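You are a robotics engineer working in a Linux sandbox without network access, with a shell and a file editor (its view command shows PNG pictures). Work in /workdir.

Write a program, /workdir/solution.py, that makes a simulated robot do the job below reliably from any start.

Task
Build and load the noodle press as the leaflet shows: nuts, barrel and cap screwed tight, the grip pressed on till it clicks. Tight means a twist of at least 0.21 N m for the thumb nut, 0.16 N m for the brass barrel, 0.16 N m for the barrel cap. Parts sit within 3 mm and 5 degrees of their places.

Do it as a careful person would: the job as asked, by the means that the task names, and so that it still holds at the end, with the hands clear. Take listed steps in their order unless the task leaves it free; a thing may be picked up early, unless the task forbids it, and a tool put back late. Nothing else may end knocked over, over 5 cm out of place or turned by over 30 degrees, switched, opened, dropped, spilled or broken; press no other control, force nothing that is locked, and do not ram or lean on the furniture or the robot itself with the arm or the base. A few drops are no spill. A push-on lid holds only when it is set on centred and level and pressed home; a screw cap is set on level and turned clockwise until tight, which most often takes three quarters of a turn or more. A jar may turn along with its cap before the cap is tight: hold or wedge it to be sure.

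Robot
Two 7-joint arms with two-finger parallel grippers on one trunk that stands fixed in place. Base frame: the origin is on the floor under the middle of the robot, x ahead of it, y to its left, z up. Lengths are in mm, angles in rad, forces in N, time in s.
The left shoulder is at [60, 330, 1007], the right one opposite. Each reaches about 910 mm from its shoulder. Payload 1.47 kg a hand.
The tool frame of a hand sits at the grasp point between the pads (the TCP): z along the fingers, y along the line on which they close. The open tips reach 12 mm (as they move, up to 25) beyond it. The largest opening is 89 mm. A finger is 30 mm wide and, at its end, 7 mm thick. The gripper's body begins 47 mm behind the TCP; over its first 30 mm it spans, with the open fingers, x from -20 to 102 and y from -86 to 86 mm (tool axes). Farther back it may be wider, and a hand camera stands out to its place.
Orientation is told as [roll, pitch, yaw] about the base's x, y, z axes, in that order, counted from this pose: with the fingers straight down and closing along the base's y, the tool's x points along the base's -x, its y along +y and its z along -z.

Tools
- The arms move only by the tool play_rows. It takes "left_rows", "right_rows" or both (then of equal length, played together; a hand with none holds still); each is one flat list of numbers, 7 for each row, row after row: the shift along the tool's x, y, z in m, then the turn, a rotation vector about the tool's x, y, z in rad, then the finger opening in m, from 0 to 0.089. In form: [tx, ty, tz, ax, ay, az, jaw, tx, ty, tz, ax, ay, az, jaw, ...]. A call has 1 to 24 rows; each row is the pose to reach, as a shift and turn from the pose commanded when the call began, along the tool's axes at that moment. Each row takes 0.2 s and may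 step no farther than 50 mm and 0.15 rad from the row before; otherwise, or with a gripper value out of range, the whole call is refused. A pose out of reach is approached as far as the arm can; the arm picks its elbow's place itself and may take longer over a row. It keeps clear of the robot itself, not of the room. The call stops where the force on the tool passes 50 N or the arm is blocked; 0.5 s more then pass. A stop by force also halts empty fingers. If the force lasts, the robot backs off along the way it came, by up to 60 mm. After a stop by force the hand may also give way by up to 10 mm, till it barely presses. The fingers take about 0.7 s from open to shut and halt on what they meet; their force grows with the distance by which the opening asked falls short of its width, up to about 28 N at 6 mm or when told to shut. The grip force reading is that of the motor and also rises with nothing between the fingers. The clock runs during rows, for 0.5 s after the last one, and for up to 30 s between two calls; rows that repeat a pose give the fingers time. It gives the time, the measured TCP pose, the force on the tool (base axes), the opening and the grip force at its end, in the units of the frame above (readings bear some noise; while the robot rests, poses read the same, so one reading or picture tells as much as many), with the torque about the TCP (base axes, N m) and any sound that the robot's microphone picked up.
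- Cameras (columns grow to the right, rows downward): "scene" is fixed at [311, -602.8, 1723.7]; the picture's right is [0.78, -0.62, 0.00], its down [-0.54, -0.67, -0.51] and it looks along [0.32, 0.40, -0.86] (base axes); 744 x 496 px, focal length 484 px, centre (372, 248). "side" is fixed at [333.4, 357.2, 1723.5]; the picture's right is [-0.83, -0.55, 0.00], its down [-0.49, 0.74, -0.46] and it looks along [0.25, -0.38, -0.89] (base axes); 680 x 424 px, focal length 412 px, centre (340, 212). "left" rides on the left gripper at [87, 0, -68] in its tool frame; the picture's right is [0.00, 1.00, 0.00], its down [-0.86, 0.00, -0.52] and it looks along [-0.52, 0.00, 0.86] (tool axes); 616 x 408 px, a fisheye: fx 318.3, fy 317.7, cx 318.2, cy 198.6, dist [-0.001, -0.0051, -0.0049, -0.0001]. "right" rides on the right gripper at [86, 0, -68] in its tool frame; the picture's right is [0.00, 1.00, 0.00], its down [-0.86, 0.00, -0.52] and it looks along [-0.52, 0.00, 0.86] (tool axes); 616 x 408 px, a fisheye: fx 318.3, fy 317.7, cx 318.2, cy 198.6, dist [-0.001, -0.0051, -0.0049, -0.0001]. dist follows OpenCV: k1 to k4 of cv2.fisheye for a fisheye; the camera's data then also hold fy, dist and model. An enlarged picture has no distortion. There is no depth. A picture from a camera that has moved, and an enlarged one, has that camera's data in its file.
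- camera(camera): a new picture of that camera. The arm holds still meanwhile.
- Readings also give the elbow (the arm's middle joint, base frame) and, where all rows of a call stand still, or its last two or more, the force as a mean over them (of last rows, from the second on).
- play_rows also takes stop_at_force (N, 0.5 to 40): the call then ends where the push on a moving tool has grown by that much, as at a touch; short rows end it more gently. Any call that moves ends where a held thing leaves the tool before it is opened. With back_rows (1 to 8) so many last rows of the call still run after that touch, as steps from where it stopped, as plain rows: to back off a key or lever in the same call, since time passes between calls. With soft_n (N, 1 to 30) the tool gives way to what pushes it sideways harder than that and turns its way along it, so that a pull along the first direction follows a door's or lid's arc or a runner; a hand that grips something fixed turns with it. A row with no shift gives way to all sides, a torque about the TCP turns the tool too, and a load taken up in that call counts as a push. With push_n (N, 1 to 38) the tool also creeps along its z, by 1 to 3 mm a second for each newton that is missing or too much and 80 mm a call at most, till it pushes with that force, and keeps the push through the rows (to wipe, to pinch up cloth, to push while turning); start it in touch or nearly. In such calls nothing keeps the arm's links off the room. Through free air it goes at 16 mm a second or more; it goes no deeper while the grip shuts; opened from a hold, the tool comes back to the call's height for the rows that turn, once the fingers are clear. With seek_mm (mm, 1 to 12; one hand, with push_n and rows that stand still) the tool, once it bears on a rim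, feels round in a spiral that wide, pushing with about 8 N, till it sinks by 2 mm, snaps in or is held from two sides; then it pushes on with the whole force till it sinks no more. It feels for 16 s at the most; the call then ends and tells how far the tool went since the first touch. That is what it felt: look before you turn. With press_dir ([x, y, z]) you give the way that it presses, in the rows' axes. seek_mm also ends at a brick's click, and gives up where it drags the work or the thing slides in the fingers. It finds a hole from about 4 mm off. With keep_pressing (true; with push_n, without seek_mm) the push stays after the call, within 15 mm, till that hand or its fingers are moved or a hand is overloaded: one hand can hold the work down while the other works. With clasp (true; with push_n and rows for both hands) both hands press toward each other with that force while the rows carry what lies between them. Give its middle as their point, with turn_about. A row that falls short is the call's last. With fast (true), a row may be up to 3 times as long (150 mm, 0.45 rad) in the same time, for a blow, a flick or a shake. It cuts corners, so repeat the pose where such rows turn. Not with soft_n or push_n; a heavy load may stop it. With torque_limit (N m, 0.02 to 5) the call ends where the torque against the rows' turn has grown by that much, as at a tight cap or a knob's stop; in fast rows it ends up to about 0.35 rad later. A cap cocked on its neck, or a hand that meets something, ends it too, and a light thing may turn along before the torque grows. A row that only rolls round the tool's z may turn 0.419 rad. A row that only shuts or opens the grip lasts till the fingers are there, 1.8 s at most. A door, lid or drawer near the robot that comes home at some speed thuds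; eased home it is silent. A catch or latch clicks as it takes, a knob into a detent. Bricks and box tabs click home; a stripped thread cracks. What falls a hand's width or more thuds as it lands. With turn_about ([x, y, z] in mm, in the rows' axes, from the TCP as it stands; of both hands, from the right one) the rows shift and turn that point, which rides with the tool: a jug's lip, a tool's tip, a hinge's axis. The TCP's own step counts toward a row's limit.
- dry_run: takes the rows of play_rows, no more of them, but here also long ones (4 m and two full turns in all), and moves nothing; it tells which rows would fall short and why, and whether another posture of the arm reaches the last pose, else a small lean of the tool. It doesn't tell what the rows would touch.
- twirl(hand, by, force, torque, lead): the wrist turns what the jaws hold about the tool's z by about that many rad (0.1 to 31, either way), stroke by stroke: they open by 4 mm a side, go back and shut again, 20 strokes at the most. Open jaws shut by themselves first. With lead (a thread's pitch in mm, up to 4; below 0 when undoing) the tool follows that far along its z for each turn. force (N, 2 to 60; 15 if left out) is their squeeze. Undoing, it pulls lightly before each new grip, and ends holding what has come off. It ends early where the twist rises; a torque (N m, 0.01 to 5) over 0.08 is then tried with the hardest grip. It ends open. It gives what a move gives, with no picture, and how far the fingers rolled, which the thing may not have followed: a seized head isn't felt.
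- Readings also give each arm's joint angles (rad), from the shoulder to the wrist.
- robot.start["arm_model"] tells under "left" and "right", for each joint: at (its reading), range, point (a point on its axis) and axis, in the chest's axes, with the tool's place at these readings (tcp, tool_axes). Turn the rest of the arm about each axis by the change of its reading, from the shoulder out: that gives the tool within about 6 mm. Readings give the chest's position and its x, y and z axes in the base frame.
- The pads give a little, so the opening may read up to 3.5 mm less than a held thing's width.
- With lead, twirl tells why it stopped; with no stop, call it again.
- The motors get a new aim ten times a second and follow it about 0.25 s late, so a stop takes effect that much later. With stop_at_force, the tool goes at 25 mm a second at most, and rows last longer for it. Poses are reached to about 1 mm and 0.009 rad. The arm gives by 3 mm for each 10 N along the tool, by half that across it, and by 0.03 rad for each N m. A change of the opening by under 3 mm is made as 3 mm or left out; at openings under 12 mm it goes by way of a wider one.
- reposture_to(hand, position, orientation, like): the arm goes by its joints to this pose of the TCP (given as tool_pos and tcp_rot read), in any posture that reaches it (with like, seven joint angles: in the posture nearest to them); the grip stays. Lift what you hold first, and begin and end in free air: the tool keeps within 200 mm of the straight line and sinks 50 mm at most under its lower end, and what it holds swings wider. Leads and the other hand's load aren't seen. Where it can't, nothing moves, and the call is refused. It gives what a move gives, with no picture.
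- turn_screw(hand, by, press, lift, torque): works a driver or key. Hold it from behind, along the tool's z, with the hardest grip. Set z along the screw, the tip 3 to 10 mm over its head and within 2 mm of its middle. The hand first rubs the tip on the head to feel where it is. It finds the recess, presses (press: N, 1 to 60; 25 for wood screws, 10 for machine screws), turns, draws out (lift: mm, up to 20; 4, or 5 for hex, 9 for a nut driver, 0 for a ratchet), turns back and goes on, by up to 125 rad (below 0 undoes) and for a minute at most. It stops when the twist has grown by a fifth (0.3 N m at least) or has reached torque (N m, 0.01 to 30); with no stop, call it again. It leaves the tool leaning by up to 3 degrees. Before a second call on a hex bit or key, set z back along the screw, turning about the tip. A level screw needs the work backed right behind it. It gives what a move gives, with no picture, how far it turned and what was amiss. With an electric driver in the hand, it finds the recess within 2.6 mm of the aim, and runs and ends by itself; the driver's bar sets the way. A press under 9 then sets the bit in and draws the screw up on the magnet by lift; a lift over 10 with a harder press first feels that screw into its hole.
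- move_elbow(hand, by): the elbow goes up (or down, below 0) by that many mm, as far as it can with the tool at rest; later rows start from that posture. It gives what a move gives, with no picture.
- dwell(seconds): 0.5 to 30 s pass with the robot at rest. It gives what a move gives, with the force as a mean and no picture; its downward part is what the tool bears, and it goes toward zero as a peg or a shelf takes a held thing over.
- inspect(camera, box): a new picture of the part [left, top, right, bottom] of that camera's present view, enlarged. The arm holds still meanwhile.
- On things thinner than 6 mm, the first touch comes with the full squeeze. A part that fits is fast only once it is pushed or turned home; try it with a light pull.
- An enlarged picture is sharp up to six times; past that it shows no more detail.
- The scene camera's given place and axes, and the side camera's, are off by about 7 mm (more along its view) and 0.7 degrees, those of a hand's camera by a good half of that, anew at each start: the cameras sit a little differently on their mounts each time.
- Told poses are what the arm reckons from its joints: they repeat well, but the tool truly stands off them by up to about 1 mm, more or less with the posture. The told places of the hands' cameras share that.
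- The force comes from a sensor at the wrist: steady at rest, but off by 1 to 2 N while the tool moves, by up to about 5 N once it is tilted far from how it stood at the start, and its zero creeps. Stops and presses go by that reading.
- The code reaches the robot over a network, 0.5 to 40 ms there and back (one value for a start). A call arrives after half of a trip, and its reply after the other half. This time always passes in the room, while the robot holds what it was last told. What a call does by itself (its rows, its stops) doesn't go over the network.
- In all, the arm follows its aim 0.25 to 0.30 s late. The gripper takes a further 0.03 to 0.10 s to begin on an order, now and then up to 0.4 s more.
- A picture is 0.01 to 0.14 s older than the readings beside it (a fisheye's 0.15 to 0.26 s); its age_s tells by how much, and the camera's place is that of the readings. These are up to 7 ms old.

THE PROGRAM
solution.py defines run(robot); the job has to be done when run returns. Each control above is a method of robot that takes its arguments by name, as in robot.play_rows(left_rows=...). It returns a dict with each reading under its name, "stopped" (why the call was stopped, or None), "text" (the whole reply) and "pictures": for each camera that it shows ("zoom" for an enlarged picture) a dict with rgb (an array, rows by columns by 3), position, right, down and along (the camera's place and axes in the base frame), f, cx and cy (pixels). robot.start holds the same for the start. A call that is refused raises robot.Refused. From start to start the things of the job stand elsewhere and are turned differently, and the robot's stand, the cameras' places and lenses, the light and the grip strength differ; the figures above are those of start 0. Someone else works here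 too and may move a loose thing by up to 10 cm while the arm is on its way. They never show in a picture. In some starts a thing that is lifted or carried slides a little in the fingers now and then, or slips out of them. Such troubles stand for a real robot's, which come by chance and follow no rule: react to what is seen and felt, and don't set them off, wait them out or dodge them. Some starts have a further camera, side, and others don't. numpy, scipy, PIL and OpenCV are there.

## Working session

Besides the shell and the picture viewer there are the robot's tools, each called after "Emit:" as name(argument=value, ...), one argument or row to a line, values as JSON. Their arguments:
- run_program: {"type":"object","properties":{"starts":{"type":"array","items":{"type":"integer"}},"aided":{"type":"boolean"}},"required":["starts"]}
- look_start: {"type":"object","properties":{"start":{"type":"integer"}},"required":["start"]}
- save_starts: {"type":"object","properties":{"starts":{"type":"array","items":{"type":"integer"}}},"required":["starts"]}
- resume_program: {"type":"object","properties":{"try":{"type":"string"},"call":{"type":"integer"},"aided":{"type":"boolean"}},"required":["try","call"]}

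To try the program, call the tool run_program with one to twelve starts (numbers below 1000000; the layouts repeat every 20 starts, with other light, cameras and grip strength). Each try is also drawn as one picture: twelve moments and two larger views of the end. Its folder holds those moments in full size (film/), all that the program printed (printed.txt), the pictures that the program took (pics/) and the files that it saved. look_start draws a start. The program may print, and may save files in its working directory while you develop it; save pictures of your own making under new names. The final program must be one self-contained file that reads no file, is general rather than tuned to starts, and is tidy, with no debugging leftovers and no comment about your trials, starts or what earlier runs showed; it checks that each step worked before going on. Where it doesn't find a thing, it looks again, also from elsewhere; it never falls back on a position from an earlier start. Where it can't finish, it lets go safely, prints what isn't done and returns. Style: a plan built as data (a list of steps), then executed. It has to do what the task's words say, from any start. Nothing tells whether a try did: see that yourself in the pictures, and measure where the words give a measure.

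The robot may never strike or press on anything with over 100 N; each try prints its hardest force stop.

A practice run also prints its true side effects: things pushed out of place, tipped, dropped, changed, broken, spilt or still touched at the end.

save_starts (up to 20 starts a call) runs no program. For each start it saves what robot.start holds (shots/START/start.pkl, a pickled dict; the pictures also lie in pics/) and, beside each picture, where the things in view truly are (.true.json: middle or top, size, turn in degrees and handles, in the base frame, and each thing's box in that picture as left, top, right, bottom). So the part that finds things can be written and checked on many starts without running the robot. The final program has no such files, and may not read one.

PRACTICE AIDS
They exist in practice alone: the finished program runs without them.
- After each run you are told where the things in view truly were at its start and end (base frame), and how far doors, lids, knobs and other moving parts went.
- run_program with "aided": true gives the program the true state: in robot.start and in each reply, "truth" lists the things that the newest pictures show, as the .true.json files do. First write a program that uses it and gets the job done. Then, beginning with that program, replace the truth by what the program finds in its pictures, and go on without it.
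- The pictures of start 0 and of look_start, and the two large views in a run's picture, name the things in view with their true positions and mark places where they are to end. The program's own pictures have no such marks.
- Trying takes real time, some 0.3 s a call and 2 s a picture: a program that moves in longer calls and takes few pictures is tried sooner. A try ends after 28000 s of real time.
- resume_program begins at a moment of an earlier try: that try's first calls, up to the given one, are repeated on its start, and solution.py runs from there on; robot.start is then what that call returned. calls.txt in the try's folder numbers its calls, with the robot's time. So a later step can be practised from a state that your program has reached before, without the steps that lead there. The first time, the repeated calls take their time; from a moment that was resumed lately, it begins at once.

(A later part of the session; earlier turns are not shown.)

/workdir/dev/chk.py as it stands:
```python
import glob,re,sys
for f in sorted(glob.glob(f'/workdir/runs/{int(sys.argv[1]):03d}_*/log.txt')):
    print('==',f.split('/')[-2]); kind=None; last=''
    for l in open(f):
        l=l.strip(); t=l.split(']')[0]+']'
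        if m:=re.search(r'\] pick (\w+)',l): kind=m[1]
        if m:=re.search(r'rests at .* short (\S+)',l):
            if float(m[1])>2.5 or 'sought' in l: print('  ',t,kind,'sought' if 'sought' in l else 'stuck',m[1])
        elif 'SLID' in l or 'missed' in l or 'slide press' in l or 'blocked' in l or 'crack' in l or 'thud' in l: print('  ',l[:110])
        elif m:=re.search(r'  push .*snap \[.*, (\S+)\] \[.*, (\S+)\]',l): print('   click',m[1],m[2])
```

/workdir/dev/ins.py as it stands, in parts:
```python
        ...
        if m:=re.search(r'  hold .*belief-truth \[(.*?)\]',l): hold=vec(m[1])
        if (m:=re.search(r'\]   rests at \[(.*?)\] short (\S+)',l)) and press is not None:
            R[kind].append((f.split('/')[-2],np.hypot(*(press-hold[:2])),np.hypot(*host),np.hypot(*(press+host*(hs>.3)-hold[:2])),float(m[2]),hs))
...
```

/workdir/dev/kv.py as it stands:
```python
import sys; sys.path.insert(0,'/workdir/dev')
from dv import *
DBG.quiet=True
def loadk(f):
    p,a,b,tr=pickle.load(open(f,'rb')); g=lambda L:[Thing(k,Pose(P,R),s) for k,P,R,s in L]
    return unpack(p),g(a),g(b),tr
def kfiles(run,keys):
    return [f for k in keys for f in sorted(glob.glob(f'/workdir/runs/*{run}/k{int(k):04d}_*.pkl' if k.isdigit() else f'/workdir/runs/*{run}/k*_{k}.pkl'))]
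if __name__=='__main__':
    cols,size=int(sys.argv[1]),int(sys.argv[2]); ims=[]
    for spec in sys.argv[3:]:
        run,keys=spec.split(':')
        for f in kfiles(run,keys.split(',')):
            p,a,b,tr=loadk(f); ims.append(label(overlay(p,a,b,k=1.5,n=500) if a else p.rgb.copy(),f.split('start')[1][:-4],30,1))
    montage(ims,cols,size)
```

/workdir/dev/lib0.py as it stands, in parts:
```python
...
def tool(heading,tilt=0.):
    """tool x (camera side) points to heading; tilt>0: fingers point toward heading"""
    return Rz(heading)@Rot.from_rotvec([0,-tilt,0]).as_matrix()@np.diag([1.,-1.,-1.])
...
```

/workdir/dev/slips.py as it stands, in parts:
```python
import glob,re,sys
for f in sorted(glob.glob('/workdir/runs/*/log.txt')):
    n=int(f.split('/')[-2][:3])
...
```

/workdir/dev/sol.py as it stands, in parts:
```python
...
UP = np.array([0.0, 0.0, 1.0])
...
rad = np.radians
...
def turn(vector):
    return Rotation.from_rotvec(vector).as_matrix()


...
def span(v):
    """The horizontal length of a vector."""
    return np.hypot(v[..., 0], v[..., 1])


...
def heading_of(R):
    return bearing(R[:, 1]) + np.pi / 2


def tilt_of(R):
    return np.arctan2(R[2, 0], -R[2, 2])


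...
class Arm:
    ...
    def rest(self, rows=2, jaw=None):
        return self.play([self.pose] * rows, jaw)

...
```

Emit:
run_program(
  starts=[121,134,123,124,126,127,129,131,132,133],
  aided=true,
)

```text
start 121: the program ran to its end; ended at 1246 s after 688 calls; force stops 0; side effects: none; picture: runs/030_start121/film.png
truly, at the start (base frame, mm): press base middle [422.0, -503.0, 799.0], turned -131.0 degrees; catching cup middle [598.0, -573.0, 756.0], turned 46.0 degrees; press yoke middle [698.0, -447.0, 750.0], turned 149.0 degrees; press leg middle [704.0, -201.0, 787.0], turned -132.0 degrees; press leg middle [741.0, -234.0, 787.0], turned -132.0 degrees; press leg middle [779.0, -267.0, 787.0], turned -132.0 degrees; noodle die middle [567.0, -303.0, 748.0], turned -176.0 degrees; dough roll middle [484.0, -682.0, 757.0], turned -113.0 degrees; press plunger middle [346.0, -785.0, 783.0], turned -135.0 degrees; thumb nut middle [549.0, -399.0, 748.0], turned 56.0 degrees; thumb nut middle [458.0, -321.0, 748.0], turned -163.0 degrees; thumb nut middle [623.0, -170.0, 748.0], turned -30.0 degrees; brass barrel middle [323.0, -669.0, 767.0], turned 12.0 degrees; barrel cap middle [46.0, -660.0, 748.0], turned -152.0 degrees; plunger grip middle [135.0, -760.0, 755.0], turned -110.0 degrees
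truly, at the end (base frame, mm): press base middle [422.0, -501.0, 799.0], turned -132.0 degrees; catching cup middle [421.0, -502.0, 772.0], turned 77.0 degrees; press yoke middle [405.0, -507.0, 841.0], turned 107.0 degrees; press leg middle [437.0, -431.0, 793.0], turned -120.0 degrees; press leg middle [474.0, -550.0, 793.0], turned -127.0 degrees; press leg middle [353.0, -524.0, 793.0], turned -172.0 degrees; noodle die middle [422.0, -503.0, 852.0], turned 154.0 degrees; dough roll middle [421.0, -504.0, 878.0], turned -131.0 degrees; press plunger middle [421.0, -502.0, 939.0], turned -112.0 degrees; thumb nut middle [437.0, -431.0, 852.0], turned 32.0 degrees; thumb nut middle [475.0, -550.0, 852.0], turned 157.0 degrees; thumb nut middle [353.0, -523.0, 852.0], turned -93.0 degrees; brass barrel middle [422.0, -502.0, 882.0], turned -154.0 degrees; barrel cap middle [422.0, -502.0, 918.0], turned 102.0 degrees; plunger grip middle [421.0, -502.0, 986.0], turned -67.0 degrees

start 134: the program ran to its end; ended at 1342 s after 751 calls; force stops 0; side effects: none; picture: runs/030_start134/film.png
truly, at the start (base frame, mm): press base middle [503.0, -505.0, 799.0], turned 129.0 degrees; catching cup middle [383.0, -658.0, 756.0], turned 10.0 degrees; press yoke middle [721.0, -385.0, 750.0], turned 131.0 degrees; press leg middle [656.0, -116.0, 787.0], turned -133.0 degrees; press leg middle [693.0, -149.0, 787.0], turned -133.0 degrees; press leg middle [730.0, -183.0, 787.0], turned -133.0 degrees; noodle die middle [113.0, -659.0, 748.0], turned 97.0 degrees; dough roll middle [303.0, -741.0, 757.0], turned 37.0 degrees; press plunger middle [430.0, -795.0, 783.0], turned -76.0 degrees; thumb nut middle [600.0, -287.0, 748.0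], turned 39.0 degrees; thumb nut middle [788.0, -283.0, 748.0], turned 30.0 degrees; thumb nut middle [470.0, -334.0, 748.0], turned 140.0 degrees; brass barrel middle [307.0, -539.0, 767.0], turned -56.0 degrees; barrel cap middle [196.0, -745.0, 748.0], turned -141.0 degrees; plunger grip middle [350.0, -380.0, 755.0], turned 35.0 degrees
truly, at the end (base frame, mm): press base middle [487.0, -482.0, 799.0], turned 126.0 degrees; catching cup middle [487.0, -480.0, 772.0], turned -25.0 degrees; press yoke middle [473.0, -493.0, 841.0], turned 125.0 degrees; press leg middle [552.0, -512.0, 793.0], turned -133.0 degrees; press leg middle [480.0, -411.0, 793.0], turned -110.0 degrees; press leg middle [429.0, -525.0, 793.0], turned -178.0 degrees; noodle die middle [487.0, -483.0, 852.0], turned 155.0 degrees; dough roll middle [487.0, -482.0, 878.0], turned 79.0 degrees; press plunger middle [487.0, -482.0, 939.0], turned -49.0 degrees; thumb nut middle [429.0, -524.0, 852.0], turned -9.0 degrees; thumb nut middle [480.0, -411.0, 852.0], turned 3.0 degrees; thumb nut middle [553.0, -512.0, 852.0], turned 167.0 degrees; brass barrel middle [488.0, -483.0, 882.0], turned 108.0 degrees; barrel cap middle [488.0, -483.0, 918.0], turned 92.0 degrees; plunger grip middle [487.0, -482.0, 986.0], turned 4.0 degrees

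start 123: the program ran to its end; ended at 1332 s after 768 calls; force stops 0; side effects: none; picture: runs/030_start123/film.png
truly, at the start (base frame, mm): press base middle [662.0, -65.0, 799.0], turned 89.0 degrees; catching cup middle [763.0, -239.0, 756.0], turned 6.0 degrees; press yoke middle [693.0, 160.0, 750.0], turned -90.0 degrees; press leg middle [644.0, 350.0, 787.0], turned -118.0 degrees; press leg middle [688.0, 326.0, 787.0], turned -118.0 degrees; press leg middle [732.0, 302.0, 787.0], turned -118.0 degrees; noodle die middle [781.0, -325.0, 748.0], turned -166.0 degrees; dough roll middle [658.0, -410.0, 757.0], turned 57.0 degrees; press plunger middle [660.0, -302.0, 783.0], turned -159.0 degrees; thumb nut middle [847.0, -59.0, 748.0], turned 8.0 degrees; thumb nut middle [793.0, 77.0, 748.0], turned -91.0 degrees; thumb nut middle [591.0, 208.0, 748.0], turned 115.0 degrees; brass barrel middle [749.0, -411.0, 767.0], turned 98.0 degrees; barrel cap middle [551.0, -287.0, 748.0], turned -52.0 degrees; plunger grip middle [547.0, -377.0, 755.0], turned -113.0 degrees
truly, at the end (base frame, mm): press base middle [661.0, -64.0, 799.0], turned 89.0 degrees; catching cup middle [660.0, -63.0, 772.0], turned -12.0 degrees; press yoke middle [670.0, -48.0, 841.0], turned -32.0 degrees; press leg middle [589.0, -62.0, 793.0], turned -142.0 degrees; press leg middle [698.0, -2.0, 793.0], turned -147.0 degrees; press leg middle [696.0, -127.0, 793.0], turned -132.0 degrees; noodle die middle [661.0, -64.0, 852.0], turned -174.0 degrees; dough roll middle [663.0, -65.0, 878.0], turned 89.0 degrees; press plunger middle [661.0, -63.0, 939.0], turned -137.0 degrees; thumb nut middle [699.0, -3.0, 852.0], turned -18.0 degrees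; thumb nut middle [696.0, -127.0, 852.0], turned -172.0 degrees; thumb nut middle [589.0, -62.0, 852.0], turned 70.0 degrees; brass barrel middle [661.0, -64.0, 882.0], turned 131.0 degrees; barrel cap middle [661.0, -64.0, 918.0], turned 155.0 degrees; plunger grip middle [661.0, -63.0, 986.0], turned -81.0 degrees; green cruet middle [140.0, -810.0, 797.0], turned -180.0 degrees
trouble: the nut cannot be taken where it lies

start 124: the program ran to its end; ended at 1421 s after 799 calls; force stops 0; side effects: none; picture: runs/030_start124/film.png
truly, at the start (base frame, mm): press base middle [687.0, -43.0, 799.0], turned -1.0 degrees; catching cup middle [832.0, -230.0, 756.0], turned 72.0 degrees; press yoke middle [808.0, 165.0, 750.0], turned -118.0 degrees; press leg middle [615.0, 349.0, 787.0], turned -103.0 degrees; press leg middle [663.0, 338.0, 787.0], turned -103.0 degrees; press leg middle [712.0, 327.0, 787.0], turned -103.0 degrees; noodle die middle [543.0, -76.0, 748.0], turned 69.0 degrees; dough roll middle [555.0, -361.0, 757.0], turned 16.0 degrees; press plunger middle [570.0, -476.0, 783.0], turned -154.0 degrees; thumb nut middle [546.0, 20.0, 748.0], turned -77.0 degrees; thumb nut middle [544.0, 299.0, 748.0], turned -39.0 degrees; thumb nut middle [837.0, 314.0, 748.0], turned -41.0 degrees; brass barrel middle [647.0, -288.0, 767.0], turned 156.0 degrees; barrel cap middle [548.0, -241.0, 748.0], turned -66.0 degrees; plunger grip middle [768.0, -426.0, 755.0], turned -24.0 degrees
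truly, at the end (base frame, mm): press base middle [687.0, -47.0, 799.0], turned -2.0 degrees; catching cup middle [688.0, -48.0, 772.0], turned 153.0 degrees; press yoke middle [702.0, -58.0, 841.0], turned -122.0 degrees; press leg middle [623.0, -80.0, 793.0], turned -149.0 degrees; press leg middle [690.0, 24.0, 793.0], turned -135.0 degrees; press leg middle [747.0, -85.0, 793.0], turned -161.0 degrees; noodle die middle [687.0, -48.0, 852.0], turned 59.0 degrees; dough roll middle [685.0, -46.0, 878.0], turned 41.0 degrees; press plunger middle [687.0, -49.0, 939.0], turned -114.0 degrees; thumb nut middle [623.0, -81.0, 852.0], turned -100.0 degrees; thumb nut middle [690.0, 25.0, 852.0], turned -71.0 degrees; thumb nut middle [747.0, -86.0, 852.0], turned -77.0 degrees; brass barrel middle [687.0, -48.0, 882.0], turned -93.0 degrees; barrel cap middle [687.0, -48.0, 918.0], turned -178.0 degrees; plunger grip middle [687.0, -49.0, 986.0], turned 7.0 degrees; green cruet middle [140.0, -810.0, 797.0], turned -180.0 degrees

start 126: the program ran to its end; ended at 1351 s after 766 calls; force stops 0; side effects: none; picture: runs/030_start126/film.png
truly, at the start (base frame, mm): press base middle [671.0, -91.0, 799.0], turned -85.0 degrees; catching cup middle [718.0, -446.0, 756.0], turned 89.0 degrees; press yoke middle [743.0, 177.0, 750.0], turned 79.0 degrees; press leg middle [656.0, 346.0, 787.0], turned -98.0 degrees; press leg middle [705.0, 339.0, 787.0], turned -98.0 degrees; press leg middle [755.0, 332.0, 787.0], turned -98.0 degrees; noodle die middle [543.0, -437.0, 748.0], turned -119.0 degrees; dough roll middle [850.0, -69.0, 757.0], turned 65.0 degrees; press plunger middle [856.0, -174.0, 783.0], turned -83.0 degrees;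 thumb nut middle [586.0, 132.0, 748.0], turned -160.0 degrees; thumb nut middle [574.0, 215.0, 748.0], turned 172.0 degrees; thumb nut middle [535.0, 130.0, 748.0], turned -7.0 degrees; brass barrel middle [646.0, -274.0, 767.0], turned 125.0 degrees; barrel cap middle [514.0, -158.0, 748.0], turned -27.0 degrees; plunger grip middle [813.0, -288.0, 755.0], turned -1.0 degrees
truly, at the end (base frame, mm): press base middle [671.0, -91.0, 799.0], turned -87.0 degrees; catching cup middle [669.0, -92.0, 772.0], turned 155.0 degrees; press yoke middle [661.0, -76.0, 841.0], turned 33.0 degrees; press leg middle [631.0, -31.0, 793.0], turned -130.0 degrees; press leg middle [638.0, -155.0, 793.0], turned -141.0 degrees; press leg middle [743.0, -87.0, 793.0], turned -105.0 degrees; noodle die middle [670.0, -92.0, 852.0], turned -83.0 degrees; dough roll middle [670.0, -91.0, 878.0], turned -5.0 degrees; press plunger middle [670.0, -92.0, 939.0], turned -78.0 degrees; thumb nut middle [638.0, -155.0, 852.0], turned 160.0 degrees; thumb nut middle [742.0, -87.0, 852.0], turned 130.0 degrees; thumb nut middle [631.0, -30.0, 852.0], turned -43.0 degrees; brass barrel middle [671.0, -92.0, 882.0], turned 172.0 degrees; barrel cap middle [671.0, -92.0, 918.0], turned 145.0 degrees; plunger grip middle [670.0, -92.0, 986.0], turned 14.0 degrees; green cruet middle [140.0, -810.0, 797.0], turned -180.0 degrees
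trouble: the dough slipped out of the fingers

start 127: the program ran to its end; ended at 1389 s after 794 calls; force stops 0; side effects: none; picture: runs/030_start127/film.png
truly, at the start (base frame, mm): press base middle [691.0, -55.0, 799.0], turned -96.0 degrees; catching cup middle [779.0, -233.0, 756.0], turned -176.0 degrees; press yoke middle [700.0, 142.0, 750.0], turned 90.0 degrees; press leg middle [634.0, 327.0, 787.0], turned -72.0 degrees; press leg middle [682.0, 343.0, 787.0], turned -72.0 degrees; press leg middle [729.0, 359.0, 787.0], turned -72.0 degrees; noodle die middle [589.0, -279.0, 748.0], turned 76.0 degrees; dough roll middle [535.0, -114.0, 757.0], turned -91.0 degrees; press plunger middle [510.0, -353.0, 783.0], turned 178.0 degrees; thumb nut middle [594.0, 166.0, 748.0], turned 69.0 degrees; thumb nut middle [597.0, 250.0, 748.0], turned 177.0 degrees; thumb nut middle [545.0, 70.0, 748.0], turned 37.0 degrees; brass barrel middle [739.0, -450.0, 767.0], turned 16.0 degrees; barrel cap middle [646.0, -351.0, 748.0], turned 175.0 degrees; plunger grip middle [614.0, -463.0, 755.0], turned 124.0 degrees
truly, at the end (base frame, mm): press base middle [691.0, -55.0, 799.0], turned -96.0 degrees; catching cup middle [691.0, -56.0, 772.0], turned -129.0 degrees; press yoke middle [684.0, -38.0, 841.0], turned 24.0 degrees; press leg middle [662.0, 11.0, 793.0], turned -102.0 degrees; press leg middle [648.0, -114.0, 793.0], turned -103.0 degrees; press leg middle [762.0, -62.0, 793.0], turned -144.0 degrees; noodle die middle [692.0, -55.0, 852.0], turned 93.0 degrees; dough roll middle [691.0, -52.0, 878.0], turned -96.0 degrees; press plunger middle [692.0, -55.0, 939.0], turned -152.0 degrees; thumb nut middle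 [662.0, 11.0, 852.0], turned 43.0 degrees; thumb nut middle [763.0, -63.0, 852.0], turned 140.0 degrees; thumb nut middle [648.0, -113.0, 852.0], turned 10.0 degrees; brass barrel middle [691.0, -55.0, 882.0], turned 172.0 degrees; barrel cap middle [691.0, -55.0, 918.0], turned 20.0 degrees; plunger grip middle [692.0, -55.0, 986.0], turned 168.0 degrees; green cruet middle [140.0, -810.0, 797.0], turned -180.0 degrees
trouble: the views of the left camera do not agree

start 129: the program ran to its end; ended at 1958 s after 822 calls; force stops 0; side effects: none; picture: runs/030_start129/film.png
truly, at the start (base frame, mm): press base middle [608.0, -41.0, 799.0], turned 86.0 degrees; catching cup middle [828.0, -134.0, 756.0], turned -122.0 degrees; press yoke middle [849.0, 221.0, 750.0], turned 105.0 degrees; press leg middle [616.0, 331.0, 787.0], turned -93.0 degrees; press leg middle [666.0, 328.0, 787.0], turned -93.0 degrees; press leg middle [716.0, 326.0, 787.0], turned -93.0 degrees; noodle die middle [758.0, -312.0, 748.0], turned 143.0 degrees; dough roll middle [746.0, -21.0, 757.0], turned -24.0 degrees; press plunger middle [843.0, -25.0, 783.0], turned 144.0 degrees; thumb nut middle [677.0, 161.0, 748.0], turned 112.0 degrees; thumb nut middle [659.0, 243.0, 748.0], turned -152.0 degrees; thumb nut middle [659.0, 389.0, 748.0], turned 4.0 degrees; brass barrel middle [573.0, -349.0, 767.0], turned -69.0 degrees; barrel cap middle [666.0, -244.0, 748.0], turned 175.0 degrees; plunger grip middle [642.0, -432.0, 755.0], turned 87.0 degrees
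truly, at the end (base frame, mm): press base middle [608.0, -41.0, 799.0], turned 86.0 degrees; catching cup middle [608.0, -43.0, 772.0], turned -97.0 degrees; press yoke middle [569.0, 55.0, 766.0], turned 74.0 degrees; press leg middle [536.0, -37.0, 793.0], turned -141.0 degrees; press leg middle [648.0, 20.0, 793.0], turned -144.0 degrees; press leg middle [640.0, -105.0, 793.0], turned -144.0 degrees; noodle die middle [758.0, -312.0, 748.0], turned 143.0 degrees; dough roll middle [746.0, -21.0, 757.0], turned -24.0 degrees; press plunger middle [843.0, -25.0, 783.0], turned 144.0 degrees; thumb nut middle [677.0, 161.0, 748.0], turned 112.0 degrees; thumb nut middle [659.0, 243.0, 748.0], turned -152.0 degrees; thumb nut middle [659.0, 389.0, 748.0], turned 4.0 degrees; brass barrel middle [573.0, -349.0, 767.0], turned -69.0 degrees; barrel cap middle [666.0, -244.0, 748.0], turned 175.0 degrees; plunger grip middle [642.0, -432.0, 755.0], turned 87.0 degrees; green cruet middle [140.0, -810.0, 797.0], turned -180.0 degrees
trouble: the left arm did not arrive: stopped in row 6 (left hand): the held thing left the tool; the commanded pose is now the measured one
trouble: the left arm did not arrive: stopped in row 16 (left hand): the held thing left the tool; the commanded pose is now the measured one
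trouble: the yoke is not where it was
trouble: the yoke is nowhere to be seen
trouble: the yoke is nowhere to be seen
trouble: the yoke is nowhere to be seen
trouble: the yoke is nowhere to be seen
trouble: the yoke is nowhere to be seen
Stopped because the yoke is nowhere to be seen. Not done: yoke, nut, nut, nut, die, barrel, dough, plunger, cap, grip.

start 131: the program ran to its end; ended at 1408 s after 794 calls; force stops 0; side effects: none; picture: runs/030_start131/film.png
truly, at the start (base frame, mm): press base middle [655.0, -45.0, 799.0], turned -84.0 degrees; catching cup middle [828.0, 17.0, 756.0], turned -65.0 degrees; press yoke middle [625.0, 180.0, 750.0], turned -92.0 degrees; press leg middle [560.0, 317.0, 787.0], turned -96.0 degrees; press leg middle [610.0, 312.0, 787.0], turned -96.0 degrees; press leg middle [660.0, 307.0, 787.0], turned -96.0 degrees; noodle die middle [510.0, 54.0, 748.0], turned 117.0 degrees; dough roll middle [513.0, -43.0, 757.0], turned -161.0 degrees; press plunger middle [600.0, -296.0, 783.0], turned 142.0 degrees; thumb nut middle [784.0, 205.0, 748.0], turned 77.0 degrees; thumb nut middle [774.0, 260.0, 748.0], turned -157.0 degrees; thumb nut middle [509.0, 169.0, 748.0], turned 27.0 degrees; brass barrel middle [649.0, -411.0, 767.0], turned 174.0 degrees; barrel cap middle [737.0, -369.0, 748.0], turned 175.0 degrees; plunger grip middle [782.0, -202.0, 755.0], turned -4.0 degrees; peg board middle [610.0, 312.0, 754.0], turned -96.0 degrees
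truly, at the end (base frame, mm): press base middle [654.0, -48.0, 799.0], turned -85.0 degrees; catching cup middle [654.0, -49.0, 772.0], turned -4.0 degrees; press yoke middle [671.0, -46.0, 841.0], turned -85.0 degrees; press leg middle [613.0, 11.0, 793.0], turned -126.0 degrees; press leg middle [623.0, -114.0, 793.0], turned -136.0 degrees; press leg middle [725.0, -42.0, 793.0], turned -100.0 degrees; noodle die middle [653.0, -48.0, 852.0], turned 106.0 degrees; dough roll middle [652.0, -47.0, 878.0], turned 168.0 degrees; press plunger middle [654.0, -49.0, 939.0], turned 158.0 degrees; thumb nut middle [623.0, -113.0, 852.0], turned 70.0 degrees; thumb nut middle [725.0, -41.0, 852.0], turned 162.0 degrees; thumb nut middle [612.0, 11.0, 852.0], turned 1.0 degrees; brass barrel middle [653.0, -48.0, 882.0], turned 158.0 degrees; barrel cap middle [653.0, -48.0, 918.0], turned 27.0 degrees; plunger grip middle [654.0, -48.0, 986.0], turned 14.0 degrees; green cruet middle [140.0, -810.0, 797.0], turned -180.0 degrees

start 132: the program ran to its end; ended at 1570 s after 876 calls; force stops 0; side effects: none; picture: runs/030_start132/film.png
truly, at the start (base frame, mm): press base middle [680.0, -53.0, 799.0], turned -90.0 degrees; catching cup middle [871.0, -223.0, 756.0], turned -96.0 degrees; press yoke middle [761.0, 168.0, 750.0], turned 159.0 degrees; press leg middle [625.0, 305.0, 787.0], turned -90.0 degrees; press leg middle [675.0, 305.0, 787.0], turned -90.0 degrees; press leg middle [725.0, 305.0, 787.0], turned -90.0 degrees; noodle die middle [545.0, 78.0, 748.0], turned 92.0 degrees; dough roll middle [851.0, 2.0, 757.0], turned 108.0 degrees; press plunger middle [693.0, -294.0, 783.0], turned -8.0 degrees; thumb nut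 middle [590.0, 210.0, 748.0], turned 10.0 degrees; thumb nut middle [590.0, 371.0, 748.0], turned 132.0 degrees; thumb nut middle [824.0, 355.0, 748.0], turned -156.0 degrees; brass barrel middle [546.0, -203.0, 767.0], turned 74.0 degrees; barrel cap middle [876.0, -386.0, 748.0], turned 109.0 degrees; plunger grip middle [498.0, -297.0, 755.0], turned -167.0 degrees
truly, at the end (base frame, mm): press base middle [680.0, -55.0, 799.0], turned -92.0 degrees; catching cup middle [680.0, -55.0, 772.0], turned 5.0 degrees; press yoke middle [671.0, -71.0, 841.0], turned 149.0 degrees; press leg middle [647.0, 9.0, 793.0], turned -122.0 degrees; press leg middle [642.0, -116.0, 793.0], turned -122.0 degrees; press leg middle [753.0, -57.0, 793.0], turned -95.0 degrees; noodle die middle [680.0, -55.0, 852.0], turned 74.0 degrees; dough roll middle [680.0, -54.0, 878.0], turned 88.0 degrees; press plunger middle [681.0, -55.0, 939.0], turned 11.0 degrees; thumb nut middle [646.0, 8.0, 852.0], turned -26.0 degrees; thumb nut middle [642.0, -116.0, 852.0], turned 129.0 degrees; thumb nut middle [752.0, -58.0, 852.0], turned 163.0 degrees; brass barrel middle [680.0, -55.0, 882.0], turned 166.0 degrees; barrel cap middle [680.0, -55.0, 918.0], turned 6.0 degrees; plunger grip middle [681.0, -55.0, 986.0], turned -145.0 degrees; green cruet middle [140.0, -810.0, 797.0], turned -180.0 degrees
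trouble: the dough slipped out of the fingers

start 133: the program ran to its end; ended at 1332 s after 736 calls; force stops 0; side effects: none; picture: runs/030_start133/film.png
truly, at the start (base frame, mm): press base middle [646.0, -99.0, 799.0], turned -104.0 degrees; catching cup middle [876.0, -241.0, 756.0], turned 141.0 degrees; press yoke middle [605.0, 119.0, 750.0], turned -76.0 degrees; press leg middle [591.0, 261.0, 787.0], turned -95.0 degrees; press leg middle [641.0, 256.0, 787.0], turned -95.0 degrees; press leg middle [690.0, 251.0, 787.0], turned -95.0 degrees; noodle die middle [637.0, -465.0, 748.0], turned -133.0 degrees; dough roll middle [832.0, -110.0, 757.0], turned -153.0 degrees; press plunger middle [820.0, -390.0, 783.0], turned -129.0 degrees; thumb nut middle [560.0, 335.0, 748.0], turned -45.0 degrees; thumb nut middle [793.0, 48.0, 748.0], turned 94.0 degrees; thumb nut middle [760.0, 242.0, 748.0], turned 41.0 degrees; brass barrel middle [744.0, -505.0, 767.0], turned -38.0 degrees; barrel cap middle [718.0, -316.0, 748.0], turned -2.0 degrees; plunger grip middle [643.0, -554.0, 755.0], turned -173.0 degrees
truly, at the end (base frame, mm): press base middle [647.0, -99.0, 799.0], turned -105.0 degrees; catching cup middle [646.0, -101.0, 772.0], turned -121.0 degrees; press yoke middle [664.0, -104.0, 841.0], turned -104.0 degrees; press leg middle [627.0, -31.0, 793.0], turned -115.0 degrees; press leg middle [597.0, -150.0, 793.0], turned -135.0 degrees; press leg middle [716.0, -118.0, 793.0], turned -96.0 degrees; noodle die middle [647.0, -100.0, 852.0], turned -95.0 degrees; dough roll middle [646.0, -101.0, 878.0], turned -170.0 degrees; press plunger middle [647.0, -100.0, 939.0], turned -100.0 degrees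; thumb nut middle [628.0, -30.0, 852.0], turned -51.0 degrees; thumb nut middle [596.0, -151.0, 852.0], turned 58.0 degrees; thumb nut middle [716.0, -118.0, 852.0], turned -32.0 degrees; brass barrel middle [647.0, -100.0, 882.0], turned 177.0 degrees; barrel cap middle [647.0, -100.0, 918.0], turned -158.0 degrees; plunger grip middle [647.0, -100.0, 986.0], turned -134.0 degrees; green cruet middle [140.0, -860.0, 797.0], turned -180.0 degrees
```

```bash
cd /workdir; python dev/chk.py 30
```

```text
== 030_start121
   [92 162s]   SLID leg [-2.33  0.14 -0.73] 0.78
   [98 168s]   SLID leg [-1.27  0.12  0.8 ] 0.77
   [242 412s]   missed [-2.69 -0.99 -6.1 ] [ 0.01 -0.    0.01] None [-0.4 -0.3  0.3]
   [362 645s]   missed [-1.84 -4.98  0.35] [ 0.01 -0.    0.  ] None [-0.3  0.   0.9]
   [371 670s]   missed [-0.77  6.98 -0.59] [-0.02 -0.   -0.01] None [-0.2  0.1  0.6]
   [382 705s]   missed [-5.   -5.23 -0.23] [ 0.   -0.01  0.01] None [-0.2  0.   0.9]
   [399 735s]   missed [-5.01 -0.96 -1.31] [-0.   -0.01  0.03] None [-0.3 -0.1  0.7]
   click 11.2 -10.4
== 030_start123
   [487 877s]   missed [2.16 5.5  0.16] [-0.01  0.   -0.01] None [-0.4  0.5  0.3]
   [558 986s]   SLID barrel [ 0.22  0.68 -1.71] 0.53
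   click -10.2 13.4
== 030_start124
   [144 252s]   SLID leg [ 0.86 -0.82 -0.77] 0.79
   [154 268s] leg stuck 15.3
   [280 489s]   missed [ 3.46  1.42 -5.41] [-0.   -0.    0.01] None [-0.2 -0.7  0.4]
   [369 660s]   missed [ 5.94 -1.31 -4.72] [0.   0.01 0.02] None [ 0.6  0.5 -0.4]
   [423 755s]   missed [ 5.44 -1.17  3.35] [ 0.    0.01 -0.  ] None [-0.6 -1.4  0.4]
   [440 788s]   missed [ 4.24 -3.22  2.83] [ 0.01  0.   -0.  ] None [-0.5 -1.4  0.4]
   [445 797s]   missed [ 4.61 -1.8   2.37] [-0.    0.01 -0.  ] None [-0.8 -1.   0.3]
   [454 817s]   missed [ 4.66 -2.99  2.89] [ 0.01 -0.   -0.  ] None [-0.6 -1.3  0.5]
   [463 838s]   missed [ 4.64 -1.54  3.14] [ 0.01  0.01 -0.  ] None [-0.8 -1.4  0.5]
   [476 870s]   missed [ 3.89 -2.23  2.73] [ 0.01  0.01 -0.  ] None [-0.6 -1.2  0.5]
   [489 901s]   missed [ 3.44 -3.2   2.47] [0.   0.01 0.  ] None [-0.2 -0.8  0.3]
   [496 913s]   missed [-2.76 -4.9  -0.91] [-0.   -0.01  0.  ] None [-0.6 -0.6  1. ]
   click -17.0 18.1
== 030_start126
   [79 160s]   SLID dough [ 0.1  -0.39 -6.81] 0.47
   [306 547s]   missed [-1.67 -3.23 -4.9 ] [0.01 0.   0.01] None [-0.2  0.1 -0.1]
   [381 696s]   missed [-1.07 -2.32 -4.5 ] [-0.   -0.01 -0.  ] None [-0.5 -0.2  0. ]
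   [600 1080s]   missed [-6.4  -0.04  0.26] [ 0.01 -0.01  0.01] None [ 0.   0.  -0.5]
   click -11.7 9.4
== 030_start127
   [369 689s]   missed [-1.09 -1.03 -6.  ] [0.01 0.   0.01] None [ 0.   0.1 -0.6]
   click -17.2 15.8
== 030_start129
   [203 345s]   missed [0.21 0.17 0.34] [0. 0. 0.] stopped in row 6 (left hand): the held thing left the tool; th
   [226 384s]   missed [ 18.55 -12.    -9.97] [ 0.   -0.   -0.02] stopped in row 16 (left hand): the held thing l
== 030_start131
   [307 563s]   missed [-1.99 -3.7  -5.9 ] [0.02 0.   0.01] None [ 0.1 -0.3  0. ]
   [396 740s]   missed [ 2.89 -4.03 -1.1 ] [0.01 0.01 0.02] None [ 0.7 -0.2 -0.2]
   [511 944s]   missed [ 1.17 -1.96 -4.58] [0.01 0.   0.02] None [ 0.3 -0.3 -0.2]
   [554 1007s]   SLID barrel [ 0.19  0.61 -6.19] 0.38
   [644 1161s]   SLID dough [ 1.18  1.05 -0.57] 0.54
   click -15.0 14.0
== 030_start132
   [360 674s]   missed [7.07 1.19 0.19] [-0.    0.01  0.03] None [-0.3 -0.2  0. ]
   [601 1108s]   missed [6.24 1.17 0.53] [0.   0.01 0.  ] None [0.4 0.  1.3]
   [716 1302s]   missed [-3.32 -0.55  4.19] [-0.   -0.01  0.  ] None [ 0.6 -0.1 -0.5]
   [723 1311s]   SLID cap [ 0.56  1.05 -4.8 ] 0.39
   [767 1383s] cap stuck 3.9
   [768 1392s] cap sought -0.1
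   [811 1470s]   missed [-1.52 -6.52  0.45] [0.01 0.   0.  ] None [ 0.4 -0.2  1.2]
   click -14.0 14.8
== 030_start133
   [294 522s]   missed [ 3.33  1.36 -5.71] [0.   0.   0.02] None [ 0.7 -0.4  0. ]
   click -14.6 13.9
== 030_start134
   [29 55s] slide press 20 [-17.    29.44   0.  ]
   [56 119s] cup stuck 3.2
   [68 137s] cup stuck 3.7
   [71 156s] cup sought 3.5
   [83 175s] cup stuck 3.2
   [86 195s] cup sought 3.0
   [99 214s] cup stuck 2.7
   [102 234s] cup sought 2.3
   [356 672s]   missed [ 1.52  5.21 -0.34] [-0.01 -0.   -0.01] None [0.  0.1 0.2]
   [382 705s]   SLID nut [-1.48 -0.33  0.61] 0.85
   [495 908s]   SLID barrel [-0.5  -0.38 -2.43] 0.58
   [639 1142s]   SLID cap [-0.47 -0.96 -0.66] 0.83
   click 14.4 -15.7
```

```bash
cd /workdir; awk '/==== step 4/{f=1} f' runs/030_start129/log.txt | grep -v "update\|found yoke$\|reposture\|move_elbow" | sed 's/joints.*//; s/; the commanded.*//' | cut -c1-150 | head -58
```

```text
[176 304s] ==== step 4
[177 308s]   travel left [760. 235. 890.] 
[178 308s] pick yoke left cost 46 swing, tilt [23. 30.]
[179 312s]   travel left [860. 218. 867.] 
[181 312s]   measure yoke [-0.3 -0.2] 0.67 (belief-truth [ 0.3 -0.4  0. ] z[740.0, 760.0] yaw 105.0 tilt 0)
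[182 315s]   travel left [859. 223. 788.] 
[183 315s]   measure yoke [0.2 0.7] 0.51 (belief-truth [0.5 0.2 0. ] z[740.0, 760.0] yaw 105.0 tilt 0)
[185 318s]   grasp yoke gap 66.0 grip 28.3 force [-0.5  0.4  0.2] off [-0.17  0.   -0.13]
[187 320s]   hold yoke gap 66.0 (belief-truth [-0.   0.1 -0.4] z[775.0, 795.0] yaw 105.0 tilt 0)
[188 322s]   travel left [786. 199. 862.] 
[191 325s]   hold yoke gap 66.0 (belief-truth [0.3 0.1 0.1] z[770.0, 790.0] yaw 105.0 tilt 0)
[192 329s]   lower: above 4.9 aside [ 0.   -0.49] push [-0.2  0.1  0.1] False
[193 331s]   lower: above -0.3 aside [ 0.3  -0.29] push [-0.3 -0.2  2.1] True
[195 334s] pick yoke left cost 12 swing, tilt [25. 10.]
[196 336s]   travel left [782. 197. 864.] 
[198 336s]   measure yoke [-0.  -0.3] 0.54 (belief-truth [-0.1  0.5  0. ] z[740.0, 760.0] yaw 105.0 tilt 0)
[199 339s]   travel left [782. 197. 785.] 
[200 339s]   measure yoke [0.8 0.2] 0.51 (belief-truth [0.7 0.7 0. ] z[740.0, 760.0] yaw 105.0 tilt 0)
[202 343s]   grasp yoke gap 66.0 grip 27.7 force [-0.3 -0.1  0.6] off [-0.48  0.08  0.25]
[203 345s]    > play_rows stopped in row 6 (left hand): the held thing left the tool
[203 345s]   missed [0.21 0.17 0.34] [0. 0. 0.] stopped in row 6 (left hand): the held thing left the tool
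[203 345s] TROUBLE the left arm did not arrive: stopped in row 6 (left hand): the held thing left the tool
[215 360s] found yoke [791. 203. 750.] 0 0.76
[215 360s] pick yoke left cost 12 swing, tilt [24.  5.]
[217 371s]   travel left [781. 201. 863.] 
[219 371s]   measure yoke [-0.  -0.2] 0.52 (belief-truth [0.5 0.2 0. ] z[740.0, 760.0] yaw 104.0 tilt 0)
[220 374s]   travel left [781. 204. 785.] 
[221 374s]   measure yoke [0.3 0. ] 0.5 (belief-truth [0.8 0.2 0. ] z[740.0, 760.0] yaw 104.0 tilt 0)
[223 378s]   grasp yoke gap 66.0 grip 27.9 force [0.  0.1 0.2] off [-0.03  0.47 -0.69]
[225 380s]   hold yoke gap 66.0 (belief-truth [0.9 0.  0.1] z[774.0, 794.0] yaw 104.0 tilt 0)
[226 384s]    > play_rows stopped in row 16 (left hand): the held thing left the tool
[226 384s]   missed [ 18.55 -12.    -9.97] [ 0.   -0.   -0.02] stopped in row 16 (left hand): the held thing left the tool
[226 384s] TROUBLE the left arm did not arrive: stopped in row 16 (left hand): the held thing left the tool
[243 395s] found yoke [586.  53. 766.] 0 0.50
[243 395s] pick yoke left cost 16 swing, tilt [-44.  10.]
[245 410s]   travel left [587.  47. 880.] 
[246 410s]   gone yoke
[246 410s] TROUBLE the yoke is not where it was
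[265 436s]   travel left [569.  51. 918.] 
[267 440s]   travel left [703.  53. 918.] 
[272 458s]   travel right [ 569. -119.  918.] 
[277 474s]   travel left [570. 221. 890.] 
[282 489s]   travel right [ 709. -119.  918.] 
[287 505s]   travel left [710. 221. 890.] 
[289 509s]   travel left [725.  91. 890.] 
[294 526s]   travel right [ 742. -146.  890.] 
[299 542s]   travel left [760. 232. 890.] 
[303 556s]   travel right [ 569. -289.  890.] 
[306 568s]   travel left [570. 391. 890.] 
[310 582s]   travel right [ 709. -289.  890.] 
[315 598s]   travel left [710. 391. 890.] 
[320 614s]   travel right [ 766. -293.  890.] 
[325 630s]   travel left [765. 385. 890.] 
[329 643s]   travel right [ 568. -459.  890.] 
[331 646s]   travel right [ 708. -459.  890.] 
[333 650s]   travel right [ 757. -446.  890.] 
[335 654s]   travel right [ 568. -629.  890.] 
[337 659s]   travel right [ 702. -626.  890.] 
```

```bash
cd /workdir/dev; cat > dg.py <<'E'
from kv import *
import re
vec=lambda s:np.array([float(x) for x in s.split()])
for f in sorted(glob.glob('/workdir/runs/*/log.txt')):
    run=f.split('/')[-2]
    if int(run[:3])<int(sys.argv[1]): continue
    for l in open(f):
        if m:=re.search(r'  hold dough gap (\S+) .*belief-truth \[(.*?)\].*tilt (\d+)',l): hold=vec(m[2]); tl=m[3]
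        if m:=re.search(r'\]   rests at \[(.*?)\]',l): rest=vec(m[1]); pr=press
        if m:=re.search(r'  press \[.*?\] \S+ (\S+) .*belief-truth \[(.*?)\]',l): press=vec(m[2]); yaw=rad(float(m[1])+90)
        if m:=re.search(r'\[(\d+) .*confirm dough \[(.*?)\] .*belief-truth \[(.*?)\]',l):
            p,a,b,tr=loadk(f'/workdir/runs/{run}/k{int(m[1]):04d}_confirm.pkl'); H=turn(UP*heading_of(p.tool.R))
            T={t['name']:np.array(t['centre']) for t in tr}
            aim=turn(UP*yaw)@rest+pr-hold; fin=T['dough roll']-T['brass barrel']
            print(run,'tilt',round(np.degrees(tilt_of(p.tool.R))),tl,'z',round(rest[2]),'aim',(aim@H)[:2].round(1),'final',(fin@H)[:2].round(1),round(span(fin),1),'seen',(np.r_[vec(m[2]),0]@H)[:2].round(1))
print([t for t in tr if t['name'] in('dough roll','brass barrel','press plunger')])
E
python dg.py 24
```

```text
024_start102 tilt 10 1 z 162 aim [-0.6 -0.7] final [0.4 1.9] 2.0 seen [1.7 2.4]
024_start108 tilt 30 1 z 162 aim [1.4 0.2] final [-2.   0.2] 2.0 seen [-2.6 -0.8]
024_start114 tilt 0 0 z 159 aim [0.1 2.6] final [-0.3  0.9] 1.0 seen [1.6 0.7]
024_start117 tilt 4 0 z 167 aim [ 5.7 -1.2] final [-1.9 -0.6] 2.0 seen [-3.6  4.2]
024_start117 tilt 0 0 z 167 aim [ 5.7 -0.8] final [-1.8 -0.8] 2.0 seen [-2.9  2.1]
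024_start117 tilt 0 0 z 167 aim [-0.7 -5.7] final [-0.8  1.8] 2.0 seen [-4.3 -3.8]
024_start117 tilt 0 0 z 167 aim [0.8 5.7] final [ 0.8 -1.8] 2.0 seen [-4.6  3.7]
026_start101 tilt 0 0 z 159 aim [-1.1  3. ] final [0.7 2.7] 2.8 seen [1.5 0.4]
026_start102 tilt 10 0 z 161 aim [-1.8  0.1] final [0. 0.] 0.0 seen [ 0.6 -0.5]
026_start110 tilt 0 0 z 160 aim [-0.1  0.3] final [0.6 1.9] 2.0 seen [0.3 2. ]
026_start114 tilt 0 0 z 160 aim [0.1 2.7] final [ 1.6 -1.6] 2.2 seen [ 2.6 -1.2]
026_start115 tilt 5 0 z 160 aim [0.1 0.7] final [1.  2.8] 3.0 seen [0.2 2.2]
026_start117 tilt 0 0 z 160 aim [-1.1 -1.4] final [0.9 2.7] 2.8 seen [2.4 2.8]
027_start101 tilt 0 0 z 159 aim [1.  1.1] final [0.4 1.4] 1.4 seen [0.2 0.5]
027_start102 tilt 10 0 z 162 aim [-1.1 -0.9] final [ 0.1 -3.2] 3.2 seen [-0.4 -2.7]
027_start110 tilt 0 0 z 160 aim [1.  0.4] final [0.9 2.8] 3.0 seen [1.2 2.3]
027_start117 tilt 0 1 z 160 aim [-2.4  1.2] final [ 1.9 -2.6] 3.2 seen [ 2.3 -1.8]
030_start121 tilt 0 0 z 159 aim [ 0.1 -2.1] final [-0.7 -2.7] 2.8 seen [-0.2 -2.5]
030_start123 tilt 0 0 z 159 aim [1.2 1.8] final [ 1.4 -1.7] 2.2 seen [ 1.2 -1.9]
030_start124 tilt 5 0 z 161 aim [-0.1 -1.1] final [0.  2.2] 2.2 seen [-0.1  2.7]
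030_start126 tilt 0 0 z 159 aim [-0.7 -0.8] final [-0.6  1.3] 1.4 seen [-0.5 -0. ]
030_start127 tilt 5 0 z 160 aim [0.4 0.7] final [1.1 2.8] 3.0 seen [1.1 2.7]
030_start131 tilt 0 0 z 159 aim [ 0.7 -0.9] final [0.1 2.2] 2.2 seen [-1.   2.7]
030_start132 tilt 10 1 z 161 aim [-0.2  0.6] final [-0.9  1.8] 2.0 seen [-1.5  1.6]
030_start133 tilt 25 0 z 163 aim [-0.7 -1.1] final [-2.2 -0.1] 2.2 seen [-1.8 -0.1]
030_start134 tilt 0 0 z 159 aim [ 1.1 -0.9] final [-0.9 -0.4] 1.0 seen [-0.1 -0.1]
[{'name': 'dough roll', 'centre': [487.0, -483.0, 878.0], 'size': [37.0, 37.0, 35.0], 'yaw': 79.0, 'tilt': 0, 'foot_top_z': [860.0, 895.0]}, {'name': 'press plunger', 'centre': [430.0, -795.0, 783.0], 'size': [40.0, 40.0, 87.0], 'yaw': -76.0, 'tilt': 0, 'foot_top_z': [740.0, 827.0]}, {'name': 'brass barrel', 'centre': [488.0, -483.0, 882.0], 'size': [56.0, 56.0, 75.0], 'yaw': 108.0, 'tilt': 0, 'foot_top_z': [844.0, 919.0]}]
```

```bash
cd /workdir; ls; wc -l src/*.py; cat dev/build.sh; cat dev/resume.sh; ls dev; ls runs | tail -15
```

```text
dev
pics
runs
shots
solution.py
src
src_019
src_026
start0
   207 src/a_geometry.py
   193 src/b_shapes.py
    75 src/c_table.py
   277 src/d_arm.py
   158 src/e_fit.py
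   121 src/f_find.py
   158 src/g_scene.py
   177 src/h_plan.py
   183 src/i_move.py
   173 src/j_hand.py
   408 src/k_build.py
    28 src/l_run.py
  2158 total
#!/bin/bash
# usage: build.sh [extra files] -> solution.py with debugging; build.sh final -> clean solution.py
cd /workdir; cat src/*.py dev/dbg.py > dev/sol.py
if [ "$1" = final ]; then cat src/*.py | grep -v '# DEBUG$' > solution.py; else cat dev/sol.py "$@" > solution.py; fi
#!/bin/bash
# usage: resume.sh statefile [script with def go(B)]
cd /workdir; { echo "BLOB=__import__('base64').b64decode('$(base64 -w0 $1)')"; if [ -n "$2" ]; then cat $2; else printf 'def go(B):\n    for step in PLAN[len(B.scene.press)-1:]: checkpoint(B); B.perform(step)\n'; fi; printf 'def run(robot): go(restore(robot,BLOB))\n'; } > /tmp/res.py; dev/build.sh /tmp/res.py; python -c "import solution"; ls $1
build.sh
c1.py
cal.py
chk.py
colstat.py
common.py
dbg.py
det.py
det2.py
det3.py
det4.py
dg.py
drop0.py
dv.py
e1.py
e2.py
e3.py
e4.py
e5.py
e6.py
e7.py
e8.py
ed.py
fitprof.py
h1.py
h2.py
ins.py
kv.py
layouts.py
lib0.py
m1.py
mont.py
mos.py
p1.py
plan.py
prof.py
radial.py
resume.sh
slips.py
sol.py
top.py
x1.py
x2.py
x3.py
027_start110
027_start114
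027_start117
028_start117
029_start117
030_start121
030_start123
030_start124
030_start126
030_start127
030_start129
030_start131
030_start132
030_start133
030_start134
```

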